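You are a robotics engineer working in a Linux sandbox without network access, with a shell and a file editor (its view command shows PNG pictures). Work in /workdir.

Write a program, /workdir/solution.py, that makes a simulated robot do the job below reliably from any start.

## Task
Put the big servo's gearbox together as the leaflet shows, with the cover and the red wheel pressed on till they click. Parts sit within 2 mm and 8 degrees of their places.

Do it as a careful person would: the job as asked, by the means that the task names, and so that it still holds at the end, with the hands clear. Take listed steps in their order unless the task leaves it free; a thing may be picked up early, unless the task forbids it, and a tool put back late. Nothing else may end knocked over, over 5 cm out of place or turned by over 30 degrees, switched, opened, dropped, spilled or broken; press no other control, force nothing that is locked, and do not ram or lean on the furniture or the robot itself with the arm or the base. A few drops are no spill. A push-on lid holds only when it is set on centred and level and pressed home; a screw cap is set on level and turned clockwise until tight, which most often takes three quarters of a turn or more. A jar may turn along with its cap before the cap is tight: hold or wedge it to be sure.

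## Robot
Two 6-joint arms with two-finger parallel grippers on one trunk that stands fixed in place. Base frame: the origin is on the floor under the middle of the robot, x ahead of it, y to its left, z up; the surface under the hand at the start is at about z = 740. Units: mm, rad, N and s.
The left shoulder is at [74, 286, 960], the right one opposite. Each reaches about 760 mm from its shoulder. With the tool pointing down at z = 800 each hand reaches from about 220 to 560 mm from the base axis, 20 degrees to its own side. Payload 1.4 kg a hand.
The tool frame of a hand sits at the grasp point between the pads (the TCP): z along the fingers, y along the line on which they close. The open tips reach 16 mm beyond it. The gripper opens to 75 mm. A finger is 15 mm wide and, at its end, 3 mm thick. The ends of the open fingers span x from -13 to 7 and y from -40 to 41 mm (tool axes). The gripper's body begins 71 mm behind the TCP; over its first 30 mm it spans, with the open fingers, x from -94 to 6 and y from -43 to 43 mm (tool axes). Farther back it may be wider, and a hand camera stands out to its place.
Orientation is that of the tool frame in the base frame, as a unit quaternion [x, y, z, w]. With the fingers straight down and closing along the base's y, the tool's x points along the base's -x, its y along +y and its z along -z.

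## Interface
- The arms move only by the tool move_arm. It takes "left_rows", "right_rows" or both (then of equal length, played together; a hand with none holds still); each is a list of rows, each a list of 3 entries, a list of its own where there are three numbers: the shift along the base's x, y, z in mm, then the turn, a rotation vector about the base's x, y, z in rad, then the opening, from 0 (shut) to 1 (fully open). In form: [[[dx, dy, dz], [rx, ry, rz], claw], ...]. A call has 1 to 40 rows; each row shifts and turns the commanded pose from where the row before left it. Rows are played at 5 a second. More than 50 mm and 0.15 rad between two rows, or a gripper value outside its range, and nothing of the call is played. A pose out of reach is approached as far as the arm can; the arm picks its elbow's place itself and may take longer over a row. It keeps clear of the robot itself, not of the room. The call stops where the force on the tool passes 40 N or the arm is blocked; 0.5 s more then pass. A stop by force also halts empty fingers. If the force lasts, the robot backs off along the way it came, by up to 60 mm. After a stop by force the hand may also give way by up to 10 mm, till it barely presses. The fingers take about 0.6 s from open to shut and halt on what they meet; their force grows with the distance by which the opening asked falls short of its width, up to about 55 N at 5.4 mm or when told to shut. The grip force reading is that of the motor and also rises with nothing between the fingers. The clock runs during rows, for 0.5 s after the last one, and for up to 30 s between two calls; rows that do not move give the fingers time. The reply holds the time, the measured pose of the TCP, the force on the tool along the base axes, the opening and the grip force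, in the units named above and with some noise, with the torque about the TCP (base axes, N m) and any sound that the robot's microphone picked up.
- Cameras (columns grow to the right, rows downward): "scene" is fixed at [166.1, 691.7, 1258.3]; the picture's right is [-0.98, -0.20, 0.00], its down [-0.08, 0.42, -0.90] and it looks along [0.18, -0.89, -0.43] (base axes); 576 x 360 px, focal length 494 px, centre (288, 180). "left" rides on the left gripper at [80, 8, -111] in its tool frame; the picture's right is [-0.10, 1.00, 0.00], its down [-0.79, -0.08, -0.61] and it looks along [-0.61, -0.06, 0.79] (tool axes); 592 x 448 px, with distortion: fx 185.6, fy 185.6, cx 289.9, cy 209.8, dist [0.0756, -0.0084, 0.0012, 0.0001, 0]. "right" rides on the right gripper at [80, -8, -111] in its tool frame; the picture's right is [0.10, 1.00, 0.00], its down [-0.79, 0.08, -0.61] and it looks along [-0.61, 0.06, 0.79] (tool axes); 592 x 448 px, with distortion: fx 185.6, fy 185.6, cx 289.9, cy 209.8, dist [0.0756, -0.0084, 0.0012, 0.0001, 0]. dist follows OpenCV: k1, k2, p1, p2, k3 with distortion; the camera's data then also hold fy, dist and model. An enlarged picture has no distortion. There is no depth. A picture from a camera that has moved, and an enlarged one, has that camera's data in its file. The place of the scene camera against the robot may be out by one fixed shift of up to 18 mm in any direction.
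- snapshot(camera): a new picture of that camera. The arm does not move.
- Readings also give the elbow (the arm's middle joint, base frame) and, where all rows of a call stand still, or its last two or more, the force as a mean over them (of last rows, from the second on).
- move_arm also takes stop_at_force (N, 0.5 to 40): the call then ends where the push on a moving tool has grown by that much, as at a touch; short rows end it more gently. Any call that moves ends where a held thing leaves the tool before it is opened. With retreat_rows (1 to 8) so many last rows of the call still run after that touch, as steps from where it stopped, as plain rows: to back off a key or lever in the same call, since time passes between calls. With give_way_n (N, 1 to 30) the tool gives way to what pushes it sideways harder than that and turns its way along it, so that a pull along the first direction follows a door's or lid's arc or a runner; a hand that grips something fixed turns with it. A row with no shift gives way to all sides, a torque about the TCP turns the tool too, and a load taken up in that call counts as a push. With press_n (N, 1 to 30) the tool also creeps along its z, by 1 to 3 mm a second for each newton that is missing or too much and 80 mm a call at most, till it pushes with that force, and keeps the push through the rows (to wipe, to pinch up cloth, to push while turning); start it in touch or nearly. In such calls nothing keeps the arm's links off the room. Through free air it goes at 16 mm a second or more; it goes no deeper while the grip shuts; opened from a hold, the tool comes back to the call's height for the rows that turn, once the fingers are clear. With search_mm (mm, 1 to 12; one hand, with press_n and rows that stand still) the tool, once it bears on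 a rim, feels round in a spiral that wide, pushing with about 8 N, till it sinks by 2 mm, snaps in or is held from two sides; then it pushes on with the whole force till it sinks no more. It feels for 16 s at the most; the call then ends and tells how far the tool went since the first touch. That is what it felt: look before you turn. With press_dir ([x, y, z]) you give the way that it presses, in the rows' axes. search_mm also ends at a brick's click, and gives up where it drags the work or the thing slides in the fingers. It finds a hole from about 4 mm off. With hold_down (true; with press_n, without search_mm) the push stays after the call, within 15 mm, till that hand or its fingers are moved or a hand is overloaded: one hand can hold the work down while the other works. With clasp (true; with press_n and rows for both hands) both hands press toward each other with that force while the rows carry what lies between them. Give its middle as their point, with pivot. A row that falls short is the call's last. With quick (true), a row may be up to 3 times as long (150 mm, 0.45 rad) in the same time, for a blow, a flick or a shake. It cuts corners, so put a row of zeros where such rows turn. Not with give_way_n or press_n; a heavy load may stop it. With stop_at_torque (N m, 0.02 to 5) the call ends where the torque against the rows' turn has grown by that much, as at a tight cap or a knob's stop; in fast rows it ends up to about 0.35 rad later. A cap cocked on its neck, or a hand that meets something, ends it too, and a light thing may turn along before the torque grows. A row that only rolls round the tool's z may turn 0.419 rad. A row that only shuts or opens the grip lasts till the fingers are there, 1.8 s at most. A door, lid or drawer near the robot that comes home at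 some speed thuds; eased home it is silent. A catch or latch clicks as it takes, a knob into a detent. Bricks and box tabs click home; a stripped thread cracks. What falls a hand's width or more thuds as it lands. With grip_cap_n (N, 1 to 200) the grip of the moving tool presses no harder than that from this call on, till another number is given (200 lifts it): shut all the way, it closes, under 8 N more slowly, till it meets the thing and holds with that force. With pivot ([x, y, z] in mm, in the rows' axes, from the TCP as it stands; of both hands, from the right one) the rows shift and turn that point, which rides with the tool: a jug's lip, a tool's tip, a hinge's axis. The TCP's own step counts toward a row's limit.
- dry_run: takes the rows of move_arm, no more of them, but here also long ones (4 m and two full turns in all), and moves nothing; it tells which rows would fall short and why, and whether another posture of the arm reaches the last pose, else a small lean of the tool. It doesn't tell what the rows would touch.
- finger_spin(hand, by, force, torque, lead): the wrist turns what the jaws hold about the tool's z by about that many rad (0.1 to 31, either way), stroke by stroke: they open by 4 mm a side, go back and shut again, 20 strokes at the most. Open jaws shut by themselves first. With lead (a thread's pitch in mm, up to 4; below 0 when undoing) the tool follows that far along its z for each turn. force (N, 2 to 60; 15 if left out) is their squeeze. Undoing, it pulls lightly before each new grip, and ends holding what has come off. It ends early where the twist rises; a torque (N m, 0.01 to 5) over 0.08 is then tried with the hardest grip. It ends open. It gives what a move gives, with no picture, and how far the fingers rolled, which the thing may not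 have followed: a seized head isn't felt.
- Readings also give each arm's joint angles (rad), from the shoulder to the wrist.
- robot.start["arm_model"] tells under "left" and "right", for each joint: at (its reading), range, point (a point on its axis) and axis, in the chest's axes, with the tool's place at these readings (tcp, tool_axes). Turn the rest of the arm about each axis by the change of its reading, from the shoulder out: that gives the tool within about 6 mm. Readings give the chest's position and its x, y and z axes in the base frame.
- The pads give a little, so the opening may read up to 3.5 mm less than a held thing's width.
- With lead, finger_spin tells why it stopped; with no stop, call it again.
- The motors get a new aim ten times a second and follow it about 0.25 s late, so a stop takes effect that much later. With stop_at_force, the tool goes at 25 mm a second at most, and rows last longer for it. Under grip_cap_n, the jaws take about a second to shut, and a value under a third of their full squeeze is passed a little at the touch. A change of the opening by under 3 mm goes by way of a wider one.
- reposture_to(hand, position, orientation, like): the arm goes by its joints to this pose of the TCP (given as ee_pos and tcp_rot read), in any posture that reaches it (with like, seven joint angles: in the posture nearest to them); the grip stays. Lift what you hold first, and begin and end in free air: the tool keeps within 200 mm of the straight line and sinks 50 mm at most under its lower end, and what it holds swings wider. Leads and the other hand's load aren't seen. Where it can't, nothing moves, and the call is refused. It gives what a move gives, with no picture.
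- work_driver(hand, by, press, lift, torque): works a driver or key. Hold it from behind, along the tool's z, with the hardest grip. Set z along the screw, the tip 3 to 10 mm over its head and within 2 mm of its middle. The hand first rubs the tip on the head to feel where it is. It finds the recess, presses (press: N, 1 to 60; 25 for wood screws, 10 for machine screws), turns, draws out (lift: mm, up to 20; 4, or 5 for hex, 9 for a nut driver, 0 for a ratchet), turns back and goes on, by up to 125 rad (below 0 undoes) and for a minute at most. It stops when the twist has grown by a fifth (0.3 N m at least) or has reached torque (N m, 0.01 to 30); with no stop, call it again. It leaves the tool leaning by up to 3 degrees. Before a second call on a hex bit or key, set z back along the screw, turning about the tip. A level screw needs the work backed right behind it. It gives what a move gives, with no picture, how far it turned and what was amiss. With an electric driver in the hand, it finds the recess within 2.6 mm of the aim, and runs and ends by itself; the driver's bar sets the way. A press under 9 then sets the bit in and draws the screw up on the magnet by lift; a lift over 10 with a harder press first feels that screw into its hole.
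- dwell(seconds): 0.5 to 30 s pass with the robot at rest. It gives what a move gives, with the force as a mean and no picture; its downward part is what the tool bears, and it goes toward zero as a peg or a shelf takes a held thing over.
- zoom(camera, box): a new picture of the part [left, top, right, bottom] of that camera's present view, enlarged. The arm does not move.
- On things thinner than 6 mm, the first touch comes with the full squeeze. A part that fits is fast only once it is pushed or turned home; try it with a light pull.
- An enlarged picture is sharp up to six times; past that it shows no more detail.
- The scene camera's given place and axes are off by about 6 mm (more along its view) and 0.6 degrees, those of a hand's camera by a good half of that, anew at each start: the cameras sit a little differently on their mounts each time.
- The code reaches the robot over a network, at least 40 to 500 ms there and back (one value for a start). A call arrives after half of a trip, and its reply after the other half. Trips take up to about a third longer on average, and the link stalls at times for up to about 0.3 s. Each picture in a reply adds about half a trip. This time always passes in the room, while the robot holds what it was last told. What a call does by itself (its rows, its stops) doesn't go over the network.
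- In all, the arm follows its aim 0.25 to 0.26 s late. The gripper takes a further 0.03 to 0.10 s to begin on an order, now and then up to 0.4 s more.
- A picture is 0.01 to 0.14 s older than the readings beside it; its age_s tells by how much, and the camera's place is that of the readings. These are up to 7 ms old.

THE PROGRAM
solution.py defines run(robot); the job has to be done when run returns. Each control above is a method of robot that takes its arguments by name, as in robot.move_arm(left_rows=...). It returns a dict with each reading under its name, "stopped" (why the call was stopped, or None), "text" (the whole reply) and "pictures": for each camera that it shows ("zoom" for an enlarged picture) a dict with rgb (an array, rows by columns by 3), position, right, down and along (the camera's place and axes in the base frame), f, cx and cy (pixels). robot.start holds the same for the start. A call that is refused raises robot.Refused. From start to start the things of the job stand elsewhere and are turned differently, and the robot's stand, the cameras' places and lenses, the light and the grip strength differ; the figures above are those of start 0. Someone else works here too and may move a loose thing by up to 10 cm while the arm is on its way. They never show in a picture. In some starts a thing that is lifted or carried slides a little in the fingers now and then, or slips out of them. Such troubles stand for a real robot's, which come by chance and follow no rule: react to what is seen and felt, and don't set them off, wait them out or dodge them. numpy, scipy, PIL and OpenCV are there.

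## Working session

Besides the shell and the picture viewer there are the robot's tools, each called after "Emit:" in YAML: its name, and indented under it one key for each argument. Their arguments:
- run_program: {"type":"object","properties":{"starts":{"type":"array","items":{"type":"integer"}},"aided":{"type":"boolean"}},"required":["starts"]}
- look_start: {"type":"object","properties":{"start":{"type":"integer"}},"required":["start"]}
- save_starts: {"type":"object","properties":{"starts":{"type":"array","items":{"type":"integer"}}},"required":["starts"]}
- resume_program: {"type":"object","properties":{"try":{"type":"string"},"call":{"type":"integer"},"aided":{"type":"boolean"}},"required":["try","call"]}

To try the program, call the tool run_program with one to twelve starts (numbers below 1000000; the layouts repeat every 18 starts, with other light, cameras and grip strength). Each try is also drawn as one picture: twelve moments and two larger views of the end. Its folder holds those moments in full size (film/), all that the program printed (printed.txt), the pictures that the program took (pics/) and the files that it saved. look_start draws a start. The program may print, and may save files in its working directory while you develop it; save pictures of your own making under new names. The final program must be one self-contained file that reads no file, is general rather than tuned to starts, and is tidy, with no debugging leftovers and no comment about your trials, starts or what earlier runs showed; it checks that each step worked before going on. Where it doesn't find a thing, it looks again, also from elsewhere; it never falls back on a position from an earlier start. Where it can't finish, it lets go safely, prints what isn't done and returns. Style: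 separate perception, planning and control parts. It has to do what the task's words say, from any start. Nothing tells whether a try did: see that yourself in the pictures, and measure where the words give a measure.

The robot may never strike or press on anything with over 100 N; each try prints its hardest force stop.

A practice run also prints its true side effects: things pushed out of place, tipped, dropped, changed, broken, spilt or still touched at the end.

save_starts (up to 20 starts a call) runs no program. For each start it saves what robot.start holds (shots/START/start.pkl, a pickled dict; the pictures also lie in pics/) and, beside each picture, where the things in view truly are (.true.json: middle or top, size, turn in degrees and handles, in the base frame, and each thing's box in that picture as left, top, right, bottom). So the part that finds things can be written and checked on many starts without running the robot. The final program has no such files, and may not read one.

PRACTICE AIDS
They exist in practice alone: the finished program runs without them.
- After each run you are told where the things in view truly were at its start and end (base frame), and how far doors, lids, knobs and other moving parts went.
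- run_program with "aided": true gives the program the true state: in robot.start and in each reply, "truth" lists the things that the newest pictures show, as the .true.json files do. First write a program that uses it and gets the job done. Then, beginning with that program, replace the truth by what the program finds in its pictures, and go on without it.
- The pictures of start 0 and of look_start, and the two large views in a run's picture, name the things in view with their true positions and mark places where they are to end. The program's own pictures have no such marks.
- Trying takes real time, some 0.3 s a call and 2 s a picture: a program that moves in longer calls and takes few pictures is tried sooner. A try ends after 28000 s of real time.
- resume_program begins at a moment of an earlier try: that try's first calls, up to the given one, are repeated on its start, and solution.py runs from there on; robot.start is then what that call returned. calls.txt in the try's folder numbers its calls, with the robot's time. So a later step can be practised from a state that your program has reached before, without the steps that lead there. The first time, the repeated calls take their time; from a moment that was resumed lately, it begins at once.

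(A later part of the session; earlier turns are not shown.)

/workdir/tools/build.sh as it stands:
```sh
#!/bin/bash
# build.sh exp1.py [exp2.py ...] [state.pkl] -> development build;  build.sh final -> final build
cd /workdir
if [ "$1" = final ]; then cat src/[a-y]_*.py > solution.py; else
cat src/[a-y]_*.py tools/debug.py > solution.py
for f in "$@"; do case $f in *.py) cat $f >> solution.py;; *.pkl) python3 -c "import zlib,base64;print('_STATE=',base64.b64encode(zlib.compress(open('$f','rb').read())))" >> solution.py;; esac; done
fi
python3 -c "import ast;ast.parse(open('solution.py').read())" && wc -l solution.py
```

Emit:
run_program:
  starts: [200,201,202,203,204,205,206,207,208,209,210,211]

```text
start 200: the program ran to its end; ended at 370 s after 237 calls; force stops 0; side effects: none; picture: runs/053_start200/film.png
truly, at the start (base frame, mm): nylon gear middle [449.0, -1.0, 746.0], turned -82.0 degrees; output gear middle [427.0, -132.0, 753.0], turned 44.0 degrees; gear cover middle [286.0, -46.0, 751.0], turned -3.0 degrees; servo wheel middle [277.0, 43.0, 745.0], turned -145.0 degrees; new propeller middle [345.0, -350.0, 746.0], turned 0.0 degrees; spinner nut middle [280.0, -415.0, 755.0], turned -90.0 degrees; leaflet middle [608.0, -29.0, 873.0], turned -97.0 degrees; cracked propeller middle [215.0, -490.0, 746.0], turned -90.0 degrees
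truly, at the end (base frame, mm): nylon gear middle [385.0, -21.0, 798.0], turned -36.0 degrees; output gear middle [385.0, -40.0, 806.0], turned 37.0 degrees; gear cover middle [385.0, -30.0, 797.0], turned -90.0 degrees; servo wheel middle [385.0, -40.0, 818.0], turned 180.0 degrees; spinner nut middle [280.0, -415.0, 755.0], turned -90.0 degrees; new propeller middle [345.0, -350.0, 746.0], turned 0.0 degrees; cracked propeller middle [215.0, -490.0, 746.0], turned -90.0 degrees; scrap tray middle [335.0, -695.0, 752.0], turned -90.0 degrees; leaflet middle [634.0, -520.0, 873.0], turned -90.0 degrees
The gearbox is together.

start 201: the program ran to its end; ended at 431 s after 241 calls; force stops 0; side effects: none; picture: runs/053_start201/film.png
truly, at the start (base frame, mm): nylon gear middle [463.0, 45.0, 746.0], turned -131.0 degrees; output gear middle [487.0, 230.0, 753.0], turned 122.0 degrees; gear cover middle [284.0, -7.0, 751.0], turned 2.0 degrees; servo wheel middle [249.0, -81.0, 745.0], turned 23.0 degrees; new propeller middle [345.0, -300.0, 746.0], turned 0.0 degrees; spinner nut middle [280.0, -365.0, 755.0], turned -90.0 degrees; leaflet middle [650.0, 47.0, 873.0], turned -85.0 degrees; cracked propeller middle [215.0, -440.0, 746.0], turned -90.0 degrees
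truly, at the end (base frame, mm): nylon gear middle [385.0, 29.0, 798.0], turned -138.0 degrees; output gear middle [385.0, 10.0, 806.0], turned 56.0 degrees; gear cover middle [385.0, 20.0, 797.0], turned -90.0 degrees; servo wheel middle [385.0, 10.0, 818.0], turned 60.0 degrees; spinner nut middle [280.0, -365.0, 755.0], turned -90.0 degrees; cracked propeller middle [215.0, -440.0, 746.0], turned -90.0 degrees; new propeller middle [345.0, -300.0, 746.0], turned 0.0 degrees; scrap tray middle [335.0, -645.0, 752.0], turned -90.0 degrees; leaflet middle [634.0, -470.0, 873.0], turned -90.0 degrees
The gearbox is together.

start 202: the program ran to its end; ended at 439 s after 230 calls; force stops 0; side effects: none; picture: runs/053_start202/film.png
truly, at the start (base frame, mm): nylon gear middle [336.0, 87.0, 746.0], turned -97.0 degrees; output gear middle [251.0, -38.0, 753.0], turned 142.0 degrees; gear cover middle [392.0, -179.0, 751.0], turned 117.0 degrees; servo wheel middle [475.0, -69.0, 745.0], turned -54.0 degrees; new propeller middle [345.0, -350.0, 746.0], turned 0.0 degrees; spinner nut middle [280.0, -415.0, 755.0], turned -90.0 degrees; cracked propeller middle [215.0, -490.0, 746.0], turned -90.0 degrees; leaflet middle [660.0, 7.0, 873.0], turned -91.0 degrees
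truly, at the end (base frame, mm): nylon gear middle [385.0, -21.0, 798.0], turned -112.0 degrees; output gear middle [385.0, -40.0, 806.0], turned 110.0 degrees; gear cover middle [385.0, -30.0, 797.0], turned -90.0 degrees; servo wheel middle [385.0, -40.0, 818.0], turned -30.0 degrees; spinner nut middle [280.0, -415.0, 755.0], turned -90.0 degrees; new propeller middle [345.0, -350.0, 746.0], turned 0.0 degrees; cracked propeller middle [215.0, -490.0, 746.0], turned -90.0 degrees; scrap tray middle [335.0, -695.0, 752.0], turned -90.0 degrees; leaflet middle [634.0, -520.0, 873.0], turned -90.0 degrees
The gearbox is together.

start 203: the program ran to its end; ended at 502 s after 320 calls; force stops 0; side effects: none; picture: runs/053_start203/film.png
truly, at the start (base frame, mm): nylon gear middle [227.0, 57.0, 746.0], turned 66.0 degrees; output gear middle [337.0, 84.0, 753.0], turned -85.0 degrees; gear cover middle [234.0, -36.0, 751.0], turned -83.0 degrees; servo wheel middle [305.0, -82.0, 745.0], turned 106.0 degrees; new propeller middle [345.0, -350.0, 746.0], turned 0.0 degrees; leaflet middle [610.0, -20.0, 873.0], turned -89.0 degrees; spinner nut middle [280.0, -415.0, 755.0], turned -90.0 degrees; cracked propeller middle [215.0, -490.0, 746.0], turned -90.0 degrees
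truly, at the end (base frame, mm): nylon gear middle [385.0, -21.0, 798.0], turned 144.0 degrees; output gear middle [385.0, -40.0, 806.0], turned -96.0 degrees; gear cover middle [385.0, -30.0, 797.0], turned -90.0 degrees; servo wheel middle [385.0, -40.0, 818.0], turned 120.0 degrees; spinner nut middle [280.0, -415.0, 755.0], turned -90.0 degrees; cracked propeller middle [215.0, -490.0, 746.0], turned -90.0 degrees; new propeller middle [345.0, -350.0, 746.0], turned 0.0 degrees; scrap tray middle [335.0, -695.0, 752.0], turned -90.0 degrees; leaflet middle [634.0, -520.0, 873.0], turned -90.0 degrees
The gearbox is together.

start 204: the program ran to its end; ended at 431 s after 286 calls; force stops 0; side effects: none; picture: runs/053_start204/film.png
truly, at the start (base frame, mm): nylon gear middle [561.0, 45.0, 746.0], turned 130.0 degrees; output gear middle [359.0, -26.0, 753.0], turned -62.0 degrees; gear cover middle [385.0, 76.0, 751.0], turned 34.0 degrees; servo wheel middle [523.0, -55.0, 745.0], turned 70.0 degrees; new propeller middle [445.0, -250.0, 746.0], turned 0.0 degrees; spinner nut middle [380.0, -315.0, 755.0], turned -90.0 degrees; cracked propeller middle [315.0, -390.0, 746.0], turned -90.0 degrees
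truly, at the end (base frame, mm): nylon gear middle [485.0, 79.0, 798.0], turned 129.0 degrees; output gear middle [485.0, 60.0, 806.0], turned -42.0 degrees; gear cover middle [485.0, 70.0, 797.0], turned -90.0 degrees; servo wheel middle [485.0, 60.0, 818.0], turned 150.0 degrees; cracked propeller middle [315.0, -390.0, 746.0], turned -90.0 degrees; spinner nut middle [380.0, -315.0, 755.0], turned -90.0 degrees; new propeller middle [445.0, -250.0, 746.0], turned 0.0 degrees; scrap tray middle [435.0, -595.0, 752.0], turned -90.0 degrees
The gearbox is together.

start 205: the program ran to its end; ended at 329 s after 225 calls; force stops 0; side effects: none; picture: runs/053_start205/film.png
truly, at the start (base frame, mm): nylon gear middle [260.0, -214.0, 746.0], turned 84.0 degrees; output gear middle [300.0, -70.0, 753.0], turned 146.0 degrees; gear cover middle [384.0, 38.0, 751.0], turned -71.0 degrees; servo wheel middle [308.0, -148.0, 745.0], turned 162.0 degrees; new propeller middle [395.0, -400.0, 746.0], turned 0.0 degrees; spinner nut middle [330.0, -465.0, 755.0], turned -90.0 degrees; leaflet middle [602.0, -86.0, 873.0], turned -104.0 degrees; cracked propeller middle [265.0, -540.0, 746.0], turned -90.0 degrees
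truly, at the end (base frame, mm): nylon gear middle [435.0, -71.0, 798.0], turned 30.0 degrees; output gear middle [435.0, -90.0, 806.0], turned 132.0 degrees; gear cover middle [435.0, -80.0, 797.0], turned -90.0 degrees; servo wheel middle [435.0, -90.0, 818.0], turned 150.0 degrees; spinner nut middle [330.0, -465.0, 755.0], turned -90.0 degrees; new propeller middle [395.0, -400.0, 746.0], turned 0.0 degrees; cracked propeller middle [265.0, -540.0, 746.0], turned -90.0 degrees; scrap tray middle [385.0, -745.0, 752.0], turned -90.0 degrees
The gearbox is together.

start 206: the program ran to its end; ended at 526 s after 315 calls; force stops 0; side effects: none; picture: runs/053_start206/film.png
truly, at the start (base frame, mm): nylon gear middle [483.0, 54.0, 746.0], turned -99.0 degrees; output gear middle [278.0, 78.0, 753.0], turned 64.0 degrees; gear cover middle [362.0, -149.0, 751.0], turned 40.0 degrees; servo wheel middle [329.0, 165.0, 745.0], turned 60.0 degrees; new propeller middle [345.0, -300.0, 746.0], turned 0.0 degrees; spinner nut middle [280.0, -365.0, 755.0], turned -90.0 degrees; leaflet middle [641.0, -2.0, 873.0], turned -84.0 degrees; cracked propeller middle [215.0, -440.0, 746.0], turned -90.0 degrees
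truly, at the end (base frame, mm): nylon gear middle [385.0, 29.0, 798.0], turned -70.0 degrees; output gear middle [385.0, 10.0, 806.0], turned 87.0 degrees; gear cover middle [385.0, 20.0, 797.0], turned -90.0 degrees; servo wheel middle [385.0, 10.0, 818.0], turned 60.0 degrees; spinner nut middle [280.0, -365.0, 755.0], turned -90.0 degrees; cracked propeller middle [215.0, -440.0, 746.0], turned -90.0 degrees; new propeller middle [345.0, -300.0, 746.0], turned 0.0 degrees; scrap tray middle [335.0, -645.0, 752.0], turned -90.0 degrees; leaflet middle [634.0, -470.0, 873.0], turned -90.0 degrees
The gearbox is together.

start 207: the program ran to its end; ended at 387 s after 274 calls; force stops 0; side effects: none; picture: runs/053_start207/film.png
truly, at the start (base frame, mm): nylon gear middle [438.0, -53.0, 746.0], turned 140.0 degrees; output gear middle [398.0, 255.0, 753.0], turned 56.0 degrees; gear cover middle [276.0, -56.0, 751.0], turned 13.0 degrees; servo wheel middle [359.0, 139.0, 745.0], turned 8.0 degrees; new propeller middle [395.0, -250.0, 746.0], turned 0.0 degrees; spinner nut middle [330.0, -315.0, 755.0], turned -90.0 degrees; cracked propeller middle [265.0, -390.0, 746.0], turned -90.0 degrees; leaflet middle [702.0, 42.0, 873.0], turned -101.0 degrees
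truly, at the end (base frame, mm): nylon gear middle [435.0, 79.0, 798.0], turned 150.0 degrees; output gear middle [435.0, 60.0, 806.0], turned 38.0 degrees; gear cover middle [435.0, 70.0, 797.0], turned -90.0 degrees; servo wheel middle [435.0, 60.0, 818.0], turned 0.0 degrees; cracked propeller middle [265.0, -390.0, 746.0], turned -90.0 degrees; spinner nut middle [330.0, -315.0, 755.0], turned -90.0 degrees; new propeller middle [395.0, -250.0, 746.0], turned 0.0 degrees; scrap tray middle [385.0, -595.0, 752.0], turned -90.0 degrees; leaflet middle [684.0, -420.0, 873.0], turned -90.0 degrees; plywood rib middle [430.0, -759.0, 763.0], turned -90.0 degrees
The gearbox is together.

start 208: the program ran to its end; ended at 409 s after 271 calls; force stops 0; side effects: none; picture: runs/053_start208/film.png
truly, at the start (base frame, mm): nylon gear middle [410.0, 149.0, 746.0], turned -168.0 degrees; output gear middle [359.0, 121.0, 753.0], turned 119.0 degrees; gear cover middle [517.0, 8.0, 751.0], turned -118.0 degrees; servo wheel middle [367.0, -54.0, 745.0], turned -90.0 degrees; new propeller middle [445.0, -200.0, 746.0], turned 0.0 degrees; spinner nut middle [380.0, -265.0, 755.0], turned -90.0 degrees; cracked propeller middle [315.0, -340.0, 746.0], turned -90.0 degrees
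truly, at the end (base frame, mm): nylon gear middle [485.0, 129.0, 798.0], turned -168.0 degrees; output gear middle [485.0, 110.0, 806.0], turned 123.0 degrees; gear cover middle [485.0, 120.0, 797.0], turned -90.0 degrees; servo wheel middle [485.0, 110.0, 818.0], turned -60.0 degrees; cracked propeller middle [315.0, -340.0, 746.0], turned -90.0 degrees; spinner nut middle [380.0, -265.0, 755.0], turned -90.0 degrees; scrap tray middle [435.0, -545.0, 752.0], turned -90.0 degrees; new propeller middle [445.0, -200.0, 746.0], turned 0.0 degrees; plywood rib middle [480.0, -709.0, 763.0], turned -90.0 degrees
The gearbox is together.

start 209: the program ran to its end; ended at 490 s after 259 calls; force stops 0; side effects: none; picture: runs/053_start209/film.png
truly, at the start (base frame, mm): nylon gear middle [301.0, 34.0, 746.0], turned 161.0 degrees; output gear middle [365.0, -131.0, 753.0], turned 135.0 degrees; gear cover middle [399.0, -275.0, 751.0], turned 89.0 degrees; servo wheel middle [324.0, -272.0, 745.0], turned 118.0 degrees; new propeller middle [395.0, -400.0, 746.0], turned 0.0 degrees; spinner nut middle [330.0, -465.0, 755.0], turned -90.0 degrees; cracked propeller middle [265.0, -540.0, 746.0], turned -90.0 degrees; leaflet middle [673.0, -121.0, 873.0], turned -92.0 degrees
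truly, at the end (base frame, mm): nylon gear middle [435.0, -71.0, 798.0], turned 143.0 degrees; output gear middle [435.0, -90.0, 806.0], turned 137.0 degrees; gear cover middle [435.0, -80.0, 797.0], turned -90.0 degrees; servo wheel middle [435.0, -90.0, 818.0], turned 150.0 degrees; spinner nut middle [330.0, -465.0, 755.0], turned -90.0 degrees; new propeller middle [395.0, -400.0, 746.0], turned 0.0 degrees; cracked propeller middle [265.0, -540.0, 746.0], turned -90.0 degrees; scrap tray middle [385.0, -745.0, 752.0], turned -90.0 degrees
the nylon gear is not where it was
The gearbox is together.

start 210: the program ran to its end; ended at 403 s after 249 calls; force stops 0; side effects: none; picture: runs/053_start210/film.png
truly, at the start (base frame, mm): nylon gear middle [418.0, -94.0, 746.0], turned -107.0 degrees; output gear middle [497.0, -119.0, 753.0], turned 36.0 degrees; gear cover middle [517.0, 16.0, 751.0], turned -72.0 degrees; servo wheel middle [319.0, 40.0, 745.0], turned 172.0 degrees; new propeller middle [395.0, -300.0, 746.0], turned 0.0 degrees; spinner nut middle [330.0, -365.0, 755.0], turned -90.0 degrees; cracked propeller middle [265.0, -440.0, 746.0], turned -90.0 degrees
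truly, at the end (base frame, mm): nylon gear middle [435.0, 29.0, 798.0], turned -99.0 degrees; output gear middle [435.0, 10.0, 806.0], turned 50.0 degrees; gear cover middle [435.0, 20.0, 797.0], turned -90.0 degrees; servo wheel middle [435.0, 10.0, 818.0], turned -180.0 degrees; cracked propeller middle [265.0, -440.0, 746.0], turned -90.0 degrees; spinner nut middle [330.0, -365.0, 755.0], turned -90.0 degrees; new propeller middle [395.0, -300.0, 746.0], turned 0.0 degrees; scrap tray middle [385.0, -645.0, 752.0], turned -90.0 degrees; leaflet middle [684.0, -470.0, 873.0], turned -90.0 degrees
the cover is not where it was
The gearbox is together.

start 211: the program ran to its end; ended at 434 s after 275 calls; force stops 0; side effects: none; picture: runs/053_start211/film.png
truly, at the start (base frame, mm): nylon gear middle [312.0, -20.0, 746.0], turned -38.0 degrees; output gear middle [510.0, -96.0, 753.0], turned -163.0 degrees; gear cover middle [320.0, -167.0, 751.0], turned 76.0 degrees; servo wheel middle [432.0, -252.0, 745.0], turned 0.0 degrees; new propeller middle [395.0, -400.0, 746.0], turned 0.0 degrees; spinner nut middle [330.0, -465.0, 755.0], turned -90.0 degrees; cracked propeller middle [265.0, -540.0, 746.0], turned -90.0 degrees; leaflet middle [665.0, -82.0, 873.0], turned -92.0 degrees
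truly, at the end (base frame, mm): nylon gear middle [435.0, -71.0, 798.0], turned -30.0 degrees; output gear middle [435.0, -90.0, 806.0], turned -57.0 degrees; gear cover middle [435.0, -80.0, 797.0], turned -90.0 degrees; servo wheel middle [435.0, -90.0, 818.0], turned 30.0 degrees; spinner nut middle [330.0, -465.0, 755.0], turned -90.0 degrees; new propeller middle [395.0, -400.0, 746.0], turned 0.0 degrees; cracked propeller middle [265.0, -540.0, 746.0], turned -90.0 degrees; scrap tray middle [385.0, -745.0, 752.0], turned -90.0 degrees
The gearbox is together.
```

```bash
cd /workdir; for d in runs/053*; do echo $d snaps $(grep -c "heard: snap" $d/trace.txt) other: $(grep "text:\|stopped" $d/trace.txt | grep -v "heard: snap$" | cut -c1-60 | tr '\n' ';') plans $(grep -c PLAN $d/trace.txt) wiggles $(grep -c wiggle $d/trace.txt); done; grep -h SEATED runs/053*/trace.txt | cut -c1-100 | sort -k3,3 | awk '{$1="";print}' | column -c 200 | head -30; tools/build.sh final; grep -n -i "start [0-9]\|trial\|debug\|run [0-9]\|open(\|pickle\|truth" solution.py; cp solution.py /tmp/final_054.py
```

```text
runs/053_start200 snaps 2 other: plans 4 wiggles 1
runs/053_start201 snaps 2 other: plans 4 wiggles 2
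runs/053_start202 snaps 2 other: plans 4 wiggles 2
runs/053_start203 snaps 2 other: plans 6 wiggles 2
runs/053_start204 snaps 2 other: plans 5 wiggles 2
runs/053_start205 snaps 2 other: plans 4 wiggles 1
runs/053_start206 snaps 2 other: plans 5 wiggles 1
runs/053_start207 snaps 2 other: plans 5 wiggles 3
runs/053_start208 snaps 2 other: plans 5 wiggles 2
runs/053_start209 snaps 2 other: plans 6 wiggles 1
runs/053_start210 snaps 2 other: plans 5 wiggles 1
runs/053_start211 snaps 2 other: plans 5 wiggles 3
1901 solution.py
373:        trials = [shifted(nudged(guess, [0, 0, 0, 0, 0, turn])) for guess in guesses for turn in model.turns]
374:        trials.sort(key=lambda trial: -trial[1])
375:        yield from [(trials[0][0], near), (trials[0][0], far)] + [(place, near) for place, _ in trials[1:4]]
403:    def __init__(self, name, solids, grain, repeats=1, trials=1, spacing=1.0, rests=(np.eye(4),)):
406:        self.turns = wrap(np.arange(trials) * self.period / trials, self.period)bash: column: command not found
```

View /workdir/runs/053_start203/film.png

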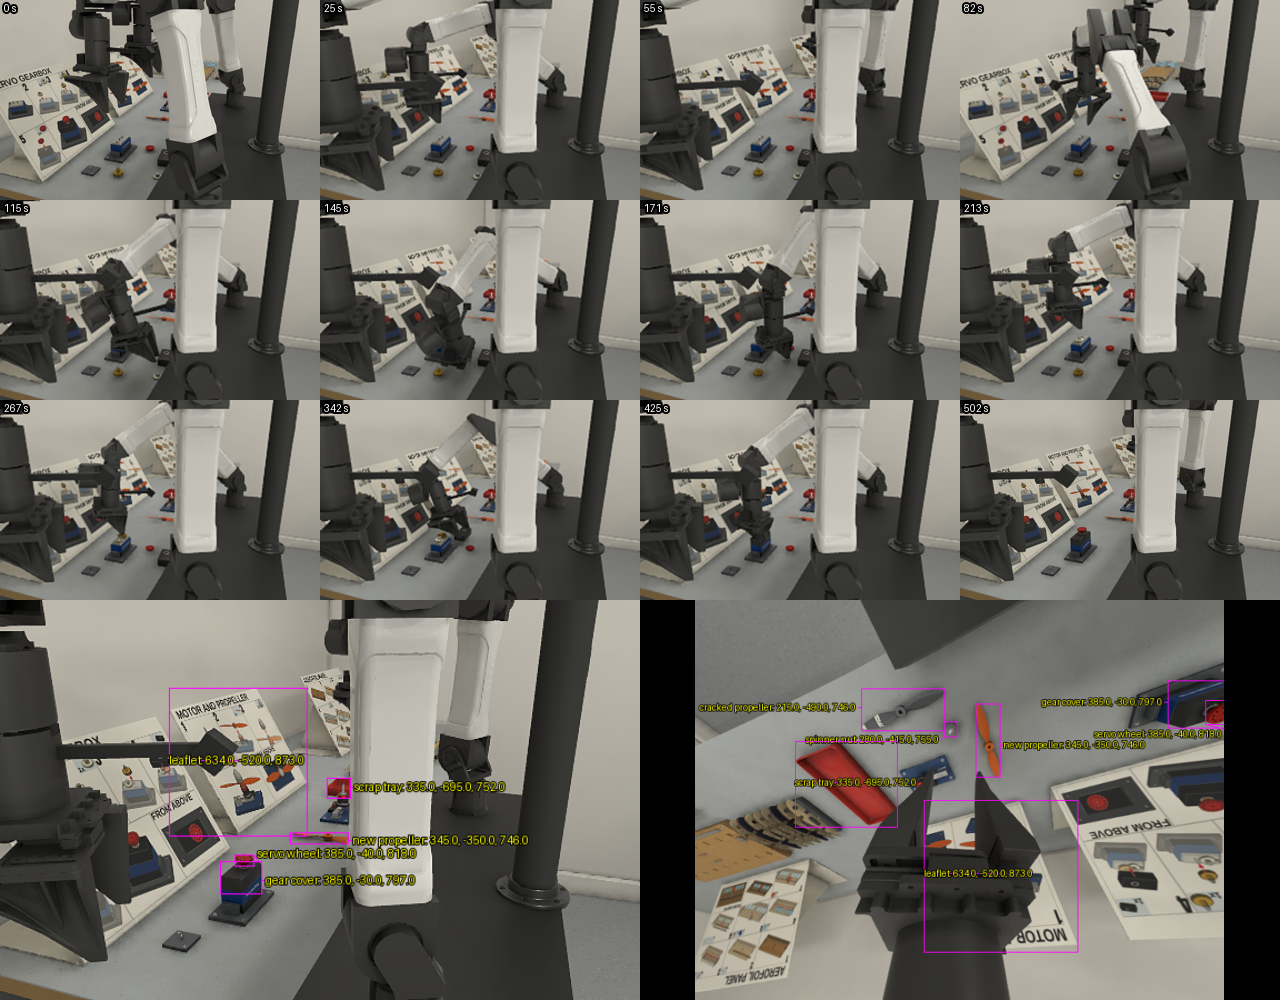

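Emit:
run_program:
  starts: [212,213,214,215,216,217,3002,3003,3004,3005,3006,3007]

```text
start 212: the program ran to its end; ended at 432 s after 305 calls; force stops 0; side effects: none; picture: runs/054_start212/film.png
truly, at the start (base frame, mm): nylon gear middle [417.0, -235.0, 746.0], turned 67.0 degrees; output gear middle [392.0, -162.0, 753.0], turned 38.0 degrees; gear cover middle [253.0, -147.0, 751.0], turned -76.0 degrees; servo wheel middle [283.0, -59.0, 745.0], turned 134.0 degrees; new propeller middle [345.0, -350.0, 746.0], turned 0.0 degrees; spinner nut middle [280.0, -415.0, 755.0], turned -90.0 degrees; cracked propeller middle [215.0, -490.0, 746.0], turned -90.0 degrees; leaflet middle [632.0, -47.0, 873.0], turned -99.0 degrees; leaflet middle [634.0, -520.0, 873.0], turned -90.0 degrees
truly, at the end (base frame, mm): nylon gear middle [385.0, -21.0, 798.0], turned 74.0 degrees; output gear middle [385.0, -40.0, 806.0], turned 64.0 degrees; gear cover middle [385.0, -30.0, 797.0], turned -90.0 degrees; servo wheel middle [385.0, -40.0, 818.0], turned 90.0 degrees; spinner nut middle [280.0, -415.0, 755.0], turned -90.0 degrees; cracked propeller middle [215.0, -490.0, 746.0], turned -90.0 degrees; new propeller middle [345.0, -350.0, 746.0], turned 0.0 degrees; scrap tray middle [335.0, -695.0, 752.0], turned -90.0 degrees; leaflet middle [634.0, -520.0, 873.0], turned -90.0 degrees
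The gearbox is together.

start 213: the program ran to its end; ended at 370 s after 241 calls; force stops 0; side effects: none; picture: runs/054_start213/film.png
truly, at the start (base frame, mm): nylon gear middle [485.0, -117.0, 746.0], turned 80.0 degrees; output gear middle [317.0, 16.0, 753.0], turned 39.0 degrees; gear cover middle [353.0, -211.0, 751.0], turned 102.0 degrees; servo wheel middle [346.0, 141.0, 745.0], turned 170.0 degrees; new propeller middle [345.0, -350.0, 746.0], turned 0.0 degrees; spinner nut middle [280.0, -415.0, 755.0], turned -90.0 degrees; leaflet middle [661.0, -60.0, 873.0], turned -78.0 degrees; cracked propeller middle [215.0, -490.0, 746.0], turned -90.0 degrees
truly, at the end (base frame, mm): output gear middle [385.0, -40.0, 806.0], turned 30.0 degrees; gear cover middle [385.0, -30.0, 797.0], turned -90.0 degrees; servo wheel middle [385.0, -40.0, 818.0], turned 150.0 degrees; spinner nut middle [280.0, -415.0, 755.0], turned -90.0 degrees; new propeller middle [345.0, -350.0, 746.0], turned 0.0 degrees; cracked propeller middle [215.0, -490.0, 746.0], turned -90.0 degrees; scrap tray middle [335.0, -695.0, 752.0], turned -90.0 degrees; leaflet middle [634.0, -520.0, 873.0], turned -90.0 degrees
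the cover is not where it was
The gearbox is together.

start 214: the program ran to its end; ended at 342 s after 234 calls; force stops 0; side effects: none; picture: runs/054_start214/film.png
truly, at the start (base frame, mm): nylon gear middle [366.0, 12.0, 746.0], turned -93.0 degrees; output gear middle [310.0, 209.0, 753.0], turned 90.0 degrees; gear cover middle [277.0, -41.0, 751.0], turned 111.0 degrees; servo wheel middle [432.0, 42.0, 745.0], turned -154.0 degrees; new propeller middle [345.0, -200.0, 746.0], turned 0.0 degrees; spinner nut middle [280.0, -265.0, 755.0], turned -90.0 degrees; leaflet middle [640.0, 107.0, 873.0], turned -88.0 degrees; cracked propeller middle [215.0, -340.0, 746.0], turned -90.0 degrees
truly, at the end (base frame, mm): output gear middle [385.0, 110.0, 806.0], turned 80.0 degrees; gear cover middle [385.0, 120.0, 797.0], turned -90.0 degrees; servo wheel middle [385.0, 110.0, 818.0], turned -150.0 degrees; cracked propeller middle [215.0, -340.0, 746.0], turned -90.0 degrees; spinner nut middle [280.0, -265.0, 755.0], turned -90.0 degrees; scrap tray middle [335.0, -545.0, 752.0], turned -90.0 degrees; new propeller middle [345.0, -200.0, 746.0], turned 0.0 degrees; plywood rib middle [380.0, -709.0, 763.0], turned -90.0 degrees; leaflet middle [634.0, -370.0, 873.0], turned -90.0 degrees; plywood rib middle [380.0, -735.0, 763.0], turned -90.0 degrees; end rib middle [380.0, -761.0, 763.0], turned -90.0 degrees
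the cover is not where it was
The gearbox is together.

start 215: the program ran to its end; ended at 429 s after 257 calls; force stops 0; side effects: none; picture: runs/054_start215/film.png
truly, at the start (base frame, mm): nylon gear middle [452.0, -143.0, 746.0], turned -71.0 degrees; output gear middle [412.0, 13.0, 753.0], turned 61.0 degrees; gear cover middle [424.0, 156.0, 751.0], turned 20.0 degrees; servo wheel middle [347.0, 79.0, 745.0], turned 65.0 degrees; new propeller middle [445.0, -350.0, 746.0], turned 0.0 degrees; spinner nut middle [380.0, -415.0, 755.0], turned -90.0 degrees; leaflet middle [721.0, 11.0, 873.0], turned -92.0 degrees
truly, at the end (base frame, mm): nylon gear middle [485.0, -21.0, 798.0], turned -65.0 degrees; output gear middle [485.0, -40.0, 806.0], turned 52.0 degrees; gear cover middle [485.0, -30.0, 797.0], turned -90.0 degrees; servo wheel middle [485.0, -40.0, 818.0], turned 30.0 degrees; cracked propeller middle [315.0, -490.0, 746.0], turned -90.0 degrees; spinner nut middle [380.0, -415.0, 755.0], turned -90.0 degrees; new propeller middle [445.0, -350.0, 746.0], turned 0.0 degrees; scrap tray middle [435.0, -695.0, 752.0], turned -90.0 degrees
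the nylon gear is not where it was
The gearbox is together.

start 216: the program ran to its end; ended at 434 s after 284 calls; force stops 0; side effects: none; picture: runs/054_start216/film.png
truly, at the start (base frame, mm): nylon gear middle [366.0, -244.0, 746.0], turned -35.0 degrees; output gear middle [247.0, 86.0, 753.0], turned -68.0 degrees; gear cover middle [244.0, -28.0, 751.0], turned 28.0 degrees; servo wheel middle [459.0, -116.0, 745.0], turned -132.0 degrees; new propeller middle [345.0, -350.0, 746.0], turned 0.0 degrees; spinner nut middle [280.0, -415.0, 755.0], turned -90.0 degrees; cracked propeller middle [215.0, -490.0, 746.0], turned -90.0 degrees; leaflet middle [659.0, -6.0, 873.0], turned -103.0 degrees; leaflet middle [634.0, -520.0, 873.0], turned -90.0 degrees
truly, at the end (base frame, mm): nylon gear middle [385.0, -21.0, 798.0], turned -2.0 degrees; output gear middle [385.0, -40.0, 806.0], turned -115.0 degrees; gear cover middle [385.0, -30.0, 797.0], turned -90.0 degrees; servo wheel middle [385.0, -40.0, 818.0], turned -151.0 degrees; spinner nut middle [280.0, -415.0, 755.0], turned -90.0 degrees; new propeller middle [345.0, -350.0, 746.0], turned 0.0 degrees; cracked propeller middle [215.0, -490.0, 746.0], turned -90.0 degrees; scrap tray middle [335.0, -695.0, 752.0], turned -90.0 degrees; leaflet middle [634.0, -520.0, 873.0], turned -90.0 degrees
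The gearbox is together.

start 217: the program ran to its end; ended at 460 s after 279 calls; force stops 0; side effects: none; picture: runs/054_start217/film.png
truly, at the start (base frame, mm): nylon gear middle [364.0, 137.0, 746.0], turned -130.0 degrees; output gear middle [253.0, 131.0, 753.0], turned -154.0 degrees; gear cover middle [343.0, -61.0, 751.0], turned 88.0 degrees; servo wheel middle [475.0, -87.0, 745.0], turned 116.0 degrees; new propeller middle [395.0, -250.0, 746.0], turned 0.0 degrees; spinner nut middle [330.0, -315.0, 755.0], turned -90.0 degrees; cracked propeller middle [265.0, -390.0, 746.0], turned -90.0 degrees; leaflet middle [654.0, 98.0, 873.0], turned -87.0 degrees
truly, at the end (base frame, mm): nylon gear middle [435.0, 79.0, 798.0], turned -118.0 degrees; output gear middle [435.0, 60.0, 806.0], turned -106.0 degrees; gear cover middle [435.0, 70.0, 797.0], turned -90.0 degrees; servo wheel middle [435.0, 60.0, 818.0], turned 120.0 degrees; cracked propeller middle [265.0, -390.0, 746.0], turned -90.0 degrees; spinner nut middle [330.0, -315.0, 755.0], turned -90.0 degrees; new propeller middle [395.0, -250.0, 746.0], turned 0.0 degrees; scrap tray middle [385.0, -595.0, 752.0], turned -90.0 degrees; leaflet middle [684.0, -420.0, 873.0], turned -90.0 degrees
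The gearbox is together.

start 3002: the program ran to its end; ended at 885 s after 473 calls; force stops 0; side effects: none; picture: runs/054_start3002/film.png
truly, at the start (base frame, mm): nylon gear middle [417.0, -235.0, 746.0], turned 67.0 degrees; output gear middle [392.0, -162.0, 753.0], turned 38.0 degrees; gear cover middle [253.0, -147.0, 751.0], turned -76.0 degrees; servo wheel middle [283.0, -59.0, 745.0], turned 134.0 degrees; new propeller middle [345.0, -350.0, 746.0], turned 0.0 degrees; spinner nut middle [280.0, -415.0, 755.0], turned -90.0 degrees; cracked propeller middle [215.0, -490.0, 746.0], turned -90.0 degrees; leaflet middle [632.0, -47.0, 873.0], turned -99.0 degrees; leaflet middle [634.0, -520.0, 873.0], turned -90.0 degrees
truly, at the end (base frame, mm): nylon gear middle [385.0, -21.0, 798.0], turned 116.0 degrees; output gear middle [385.0, -40.0, 806.0], turned 52.0 degrees; gear cover middle [186.0, -182.0, 751.0], turned -77.0 degrees; servo wheel middle [283.0, -59.0, 745.0], turned 134.0 degrees; spinner nut middle [280.0, -415.0, 755.0], turned -90.0 degrees; cracked propeller middle [215.0, -490.0, 746.0], turned -90.0 degrees; new propeller middle [345.0, -350.0, 746.0], turned 0.0 degrees; scrap tray middle [335.0, -695.0, 752.0], turned -90.0 degrees; leaflet middle [634.0, -520.0, 873.0], turned -90.0 degrees
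the cover is not where it was
the right arm has been stopped on its way
the right arm has been stopped on its way
the right arm has been stopped on its way
the right arm has been stopped on its way
the cover is not where it was
the cover is not where it was
the cover is not where it was
the left arm has been stopped on its way
the cover is not where it was
the left arm has been stopped on its way
the cover is not where it was
Stopped: the cover could not be fitted. Not fitted: cover, red wheel.

start 3003: the program ran to its end; ended at 366 s after 241 calls; force stops 0; side effects: none; picture: runs/054_start3003/film.png
truly, at the start (base frame, mm): nylon gear middle [485.0, -117.0, 746.0], turned 80.0 degrees; output gear middle [317.0, 16.0, 753.0], turned 39.0 degrees; gear cover middle [353.0, -211.0, 751.0], turned 102.0 degrees; servo wheel middle [346.0, 141.0, 745.0], turned 170.0 degrees; new propeller middle [345.0, -350.0, 746.0], turned 0.0 degrees; spinner nut middle [280.0, -415.0, 755.0], turned -90.0 degrees; leaflet middle [661.0, -60.0, 873.0], turned -78.0 degrees; cracked propeller middle [215.0, -490.0, 746.0], turned -90.0 degrees
truly, at the end (base frame, mm): nylon gear middle [385.0, -21.0, 798.0], turned 137.0 degrees; output gear middle [385.0, -40.0, 806.0], turned 30.0 degrees; gear cover middle [385.0, -30.0, 797.0], turned -90.0 degrees; servo wheel middle [385.0, -40.0, 818.0], turned 150.0 degrees; spinner nut middle [280.0, -415.0, 755.0], turned -90.0 degrees; new propeller middle [345.0, -350.0, 746.0], turned 0.0 degrees; cracked propeller middle [215.0, -490.0, 746.0], turned -90.0 degrees; scrap tray middle [335.0, -695.0, 752.0], turned -90.0 degrees; leaflet middle [634.0, -520.0, 873.0], turned -90.0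 degrees
The gearbox is together.

start 3004: the program ran to its end; ended at 470 s after 269 calls; force stops 0; side effects: none; picture: runs/054_start3004/film.png
truly, at the start (base frame, mm): nylon gear middle [366.0, 12.0, 746.0], turned -93.0 degrees; output gear middle [310.0, 209.0, 753.0], turned 90.0 degrees; gear cover middle [277.0, -41.0, 751.0], turned 111.0 degrees; servo wheel middle [432.0, 42.0, 745.0], turned -154.0 degrees; new propeller middle [345.0, -200.0, 746.0], turned 0.0 degrees; spinner nut middle [280.0, -265.0, 755.0], turned -90.0 degrees; leaflet middle [640.0, 107.0, 873.0], turned -88.0 degrees; cracked propeller middle [215.0, -340.0, 746.0], turned -90.0 degrees
truly, at the end (base frame, mm): nylon gear middle [385.0, 129.0, 798.0], turned -92.0 degrees; output gear middle [385.0, 110.0, 806.0], turned 76.0 degrees; gear cover middle [385.0, 120.0, 797.0], turned -90.0 degrees; servo wheel middle [385.0, 110.0, 818.0], turned -150.0 degrees; cracked propeller middle [215.0, -340.0, 746.0], turned -90.0 degrees; spinner nut middle [280.0, -265.0, 755.0], turned -90.0 degrees; scrap tray middle [335.0, -545.0, 752.0], turned -90.0 degrees; new propeller middle [345.0, -200.0, 746.0], turned 0.0 degrees; plywood rib middle [380.0, -709.0, 763.0], turned -90.0 degrees; leaflet middle [634.0, -370.0, 873.0], turned -90.0 degrees; plywood rib middle [380.0, -735.0, 763.0], turned -90.0 degrees; end rib middle [380.0, -761.0, 763.0], turned -90.0 degrees
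the nylon gear is not where it was
The gearbox is together.

start 3005: the program ran to its end; ended at 390 s after 229 calls; force stops 0; side effects: none; picture: runs/054_start3005/film.png
truly, at the start (base frame, mm): nylon gear middle [452.0, -144.0, 746.0], turned -71.0 degrees; output gear middle [412.0, 13.0, 753.0], turned 61.0 degrees; gear cover middle [424.0, 156.0, 751.0], turned 20.0 degrees; servo wheel middle [347.0, 79.0, 745.0], turned 65.0 degrees; new propeller middle [445.0, -350.0, 746.0], turned 0.0 degrees; spinner nut middle [380.0, -415.0, 755.0], turned -90.0 degrees
truly, at the end (base frame, mm): nylon gear middle [485.0, -21.0, 798.0], turned -57.0 degrees; output gear middle [485.0, -40.0, 806.0], turned 51.0 degrees; gear cover middle [485.0, -30.0, 797.0], turned -90.0 degrees; servo wheel middle [485.0, -40.0, 818.0], turned 30.0 degrees; cracked propeller middle [315.0, -490.0, 746.0], turned -90.0 degrees; spinner nut middle [380.0, -415.0, 755.0], turned -90.0 degrees; new propeller middle [445.0, -350.0, 746.0], turned 0.0 degrees; scrap tray middle [435.0, -695.0, 752.0], turned -90.0 degrees
The gearbox is together.

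start 3006: the program ran to its end; ended at 441 s after 285 calls; force stops 0; side effects: none; picture: runs/054_start3006/film.png
truly, at the start (base frame, mm): nylon gear middle [366.0, -244.0, 746.0], turned -35.0 degrees; output gear middle [247.0, 86.0, 753.0], turned -68.0 degrees; gear cover middle [244.0, -28.0, 751.0], turned 28.0 degrees; servo wheel middle [459.0, -116.0, 745.0], turned -132.0 degrees; new propeller middle [345.0, -350.0, 746.0], turned 0.0 degrees; spinner nut middle [280.0, -415.0, 755.0], turned -90.0 degrees; cracked propeller middle [215.0, -490.0, 746.0], turned -90.0 degrees; leaflet middle [659.0, -6.0, 873.0], turned -103.0 degrees
truly, at the end (base frame, mm): nylon gear middle [385.0, -21.0, 798.0], turned -2.0 degrees; output gear middle [385.0, -40.0, 806.0], turned -115.0 degrees; gear cover middle [385.0, -30.0, 797.0], turned -90.0 degrees; servo wheel middle [385.0, -40.0, 818.0], turned -149.0 degrees; spinner nut middle [280.0, -415.0, 755.0], turned -90.0 degrees; new propeller middle [345.0, -350.0, 746.0], turned 0.0 degrees; cracked propeller middle [215.0, -490.0, 746.0], turned -90.0 degrees; scrap tray middle [335.0, -695.0, 752.0], turned -90.0 degrees; leaflet middle [634.0, -520.0, 873.0], turned -90.0 degrees
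the cover is not where it was
The gearbox is together.

start 3007: the program ran to its end; ended at 476 s after 271 calls; force stops 0; side effects: none; picture: runs/054_start3007/film.png
truly, at the start (base frame, mm): nylon gear middle [364.0, 137.0, 746.0], turned -130.0 degrees; output gear middle [253.0, 131.0, 753.0], turned -154.0 degrees; gear cover middle [343.0, -61.0, 751.0], turned 88.0 degrees; servo wheel middle [475.0, -87.0, 745.0], turned 116.0 degrees; cracked propeller middle [265.0, -390.0, 746.0], turned -90.0 degrees; spinner nut middle [330.0, -315.0, 755.0], turned -90.0 degrees; scrap tray middle [385.0, -595.0, 752.0], turned -90.0 degrees; new propeller middle [395.0, -250.0, 746.0], turned 0.0 degrees; leaflet middle [654.0, 98.0, 873.0], turned -87.0 degrees; plywood rib middle [430.0, -759.0, 763.0], turned -90.0 degrees; leaflet middle [684.0, -420.0, 873.0], turned -90.0 degrees; plywood rib middle [430.0, -785.0, 763.0], turned -90.0 degrees
truly, at the end (base frame, mm): nylon gear middle [435.0, 79.0, 798.0], turned -134.0 degrees; output gear middle [435.0, 60.0, 806.0], turned -105.0 degrees; gear cover middle [435.0, 70.0, 797.0], turned -90.0 degrees; servo wheel middle [435.0, 60.0, 818.0], turned 120.0 degrees; cracked propeller middle [265.0, -390.0, 746.0], turned -90.0 degrees; spinner nut middle [330.0, -315.0, 755.0], turned -90.0 degrees; new propeller middle [395.0, -250.0, 746.0], turned 0.0 degrees; scrap tray middle [385.0, -595.0, 752.0], turned -90.0 degrees; leaflet middle [684.0, -420.0, 873.0], turned -90.0 degrees
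The gearbox is together.
```

```bash
cd /workdir; ls runs | tail -15; cat runs/054_start3002/printed.txt; ls runs/054_start3002; cmp solution.py /tmp/final_054.py && echo same; wc -l solution.py src/*.py
```

```text
053_start209
053_start210
053_start211
054_start212
054_start213
054_start214
054_start215
054_start216
054_start217
054_start3002
054_start3003
054_start3004
054_start3005
054_start3006
054_start3007
the cover is not where it was
the right arm has been stopped on its way
the right arm has been stopped on its way
the right arm has been stopped on its way
the right arm has been stopped on its way
the cover is not where it was
the cover is not where it was
the cover is not where it was
the left arm has been stopped on its way
the cover is not where it was
the left arm has been stopped on its way
the cover is not where it was
Stopped: the cover could not be fitted. Not fitted: cover, red wheel.
calls.txt
film
film.png
pics
printed.txt
solution.py
same
  1901 solution.py
   171 src/a_geometry.py
   212 src/b_tracker.py
   141 src/c_models.py
   133 src/d_kinematics.py
   155 src/e_eyes.py
   290 src/f_arm.py
   188 src/g_search.py
   145 src/h_planner.py
   130 src/i_fitter.py
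   336 src/j_job.py
  3802 total
```

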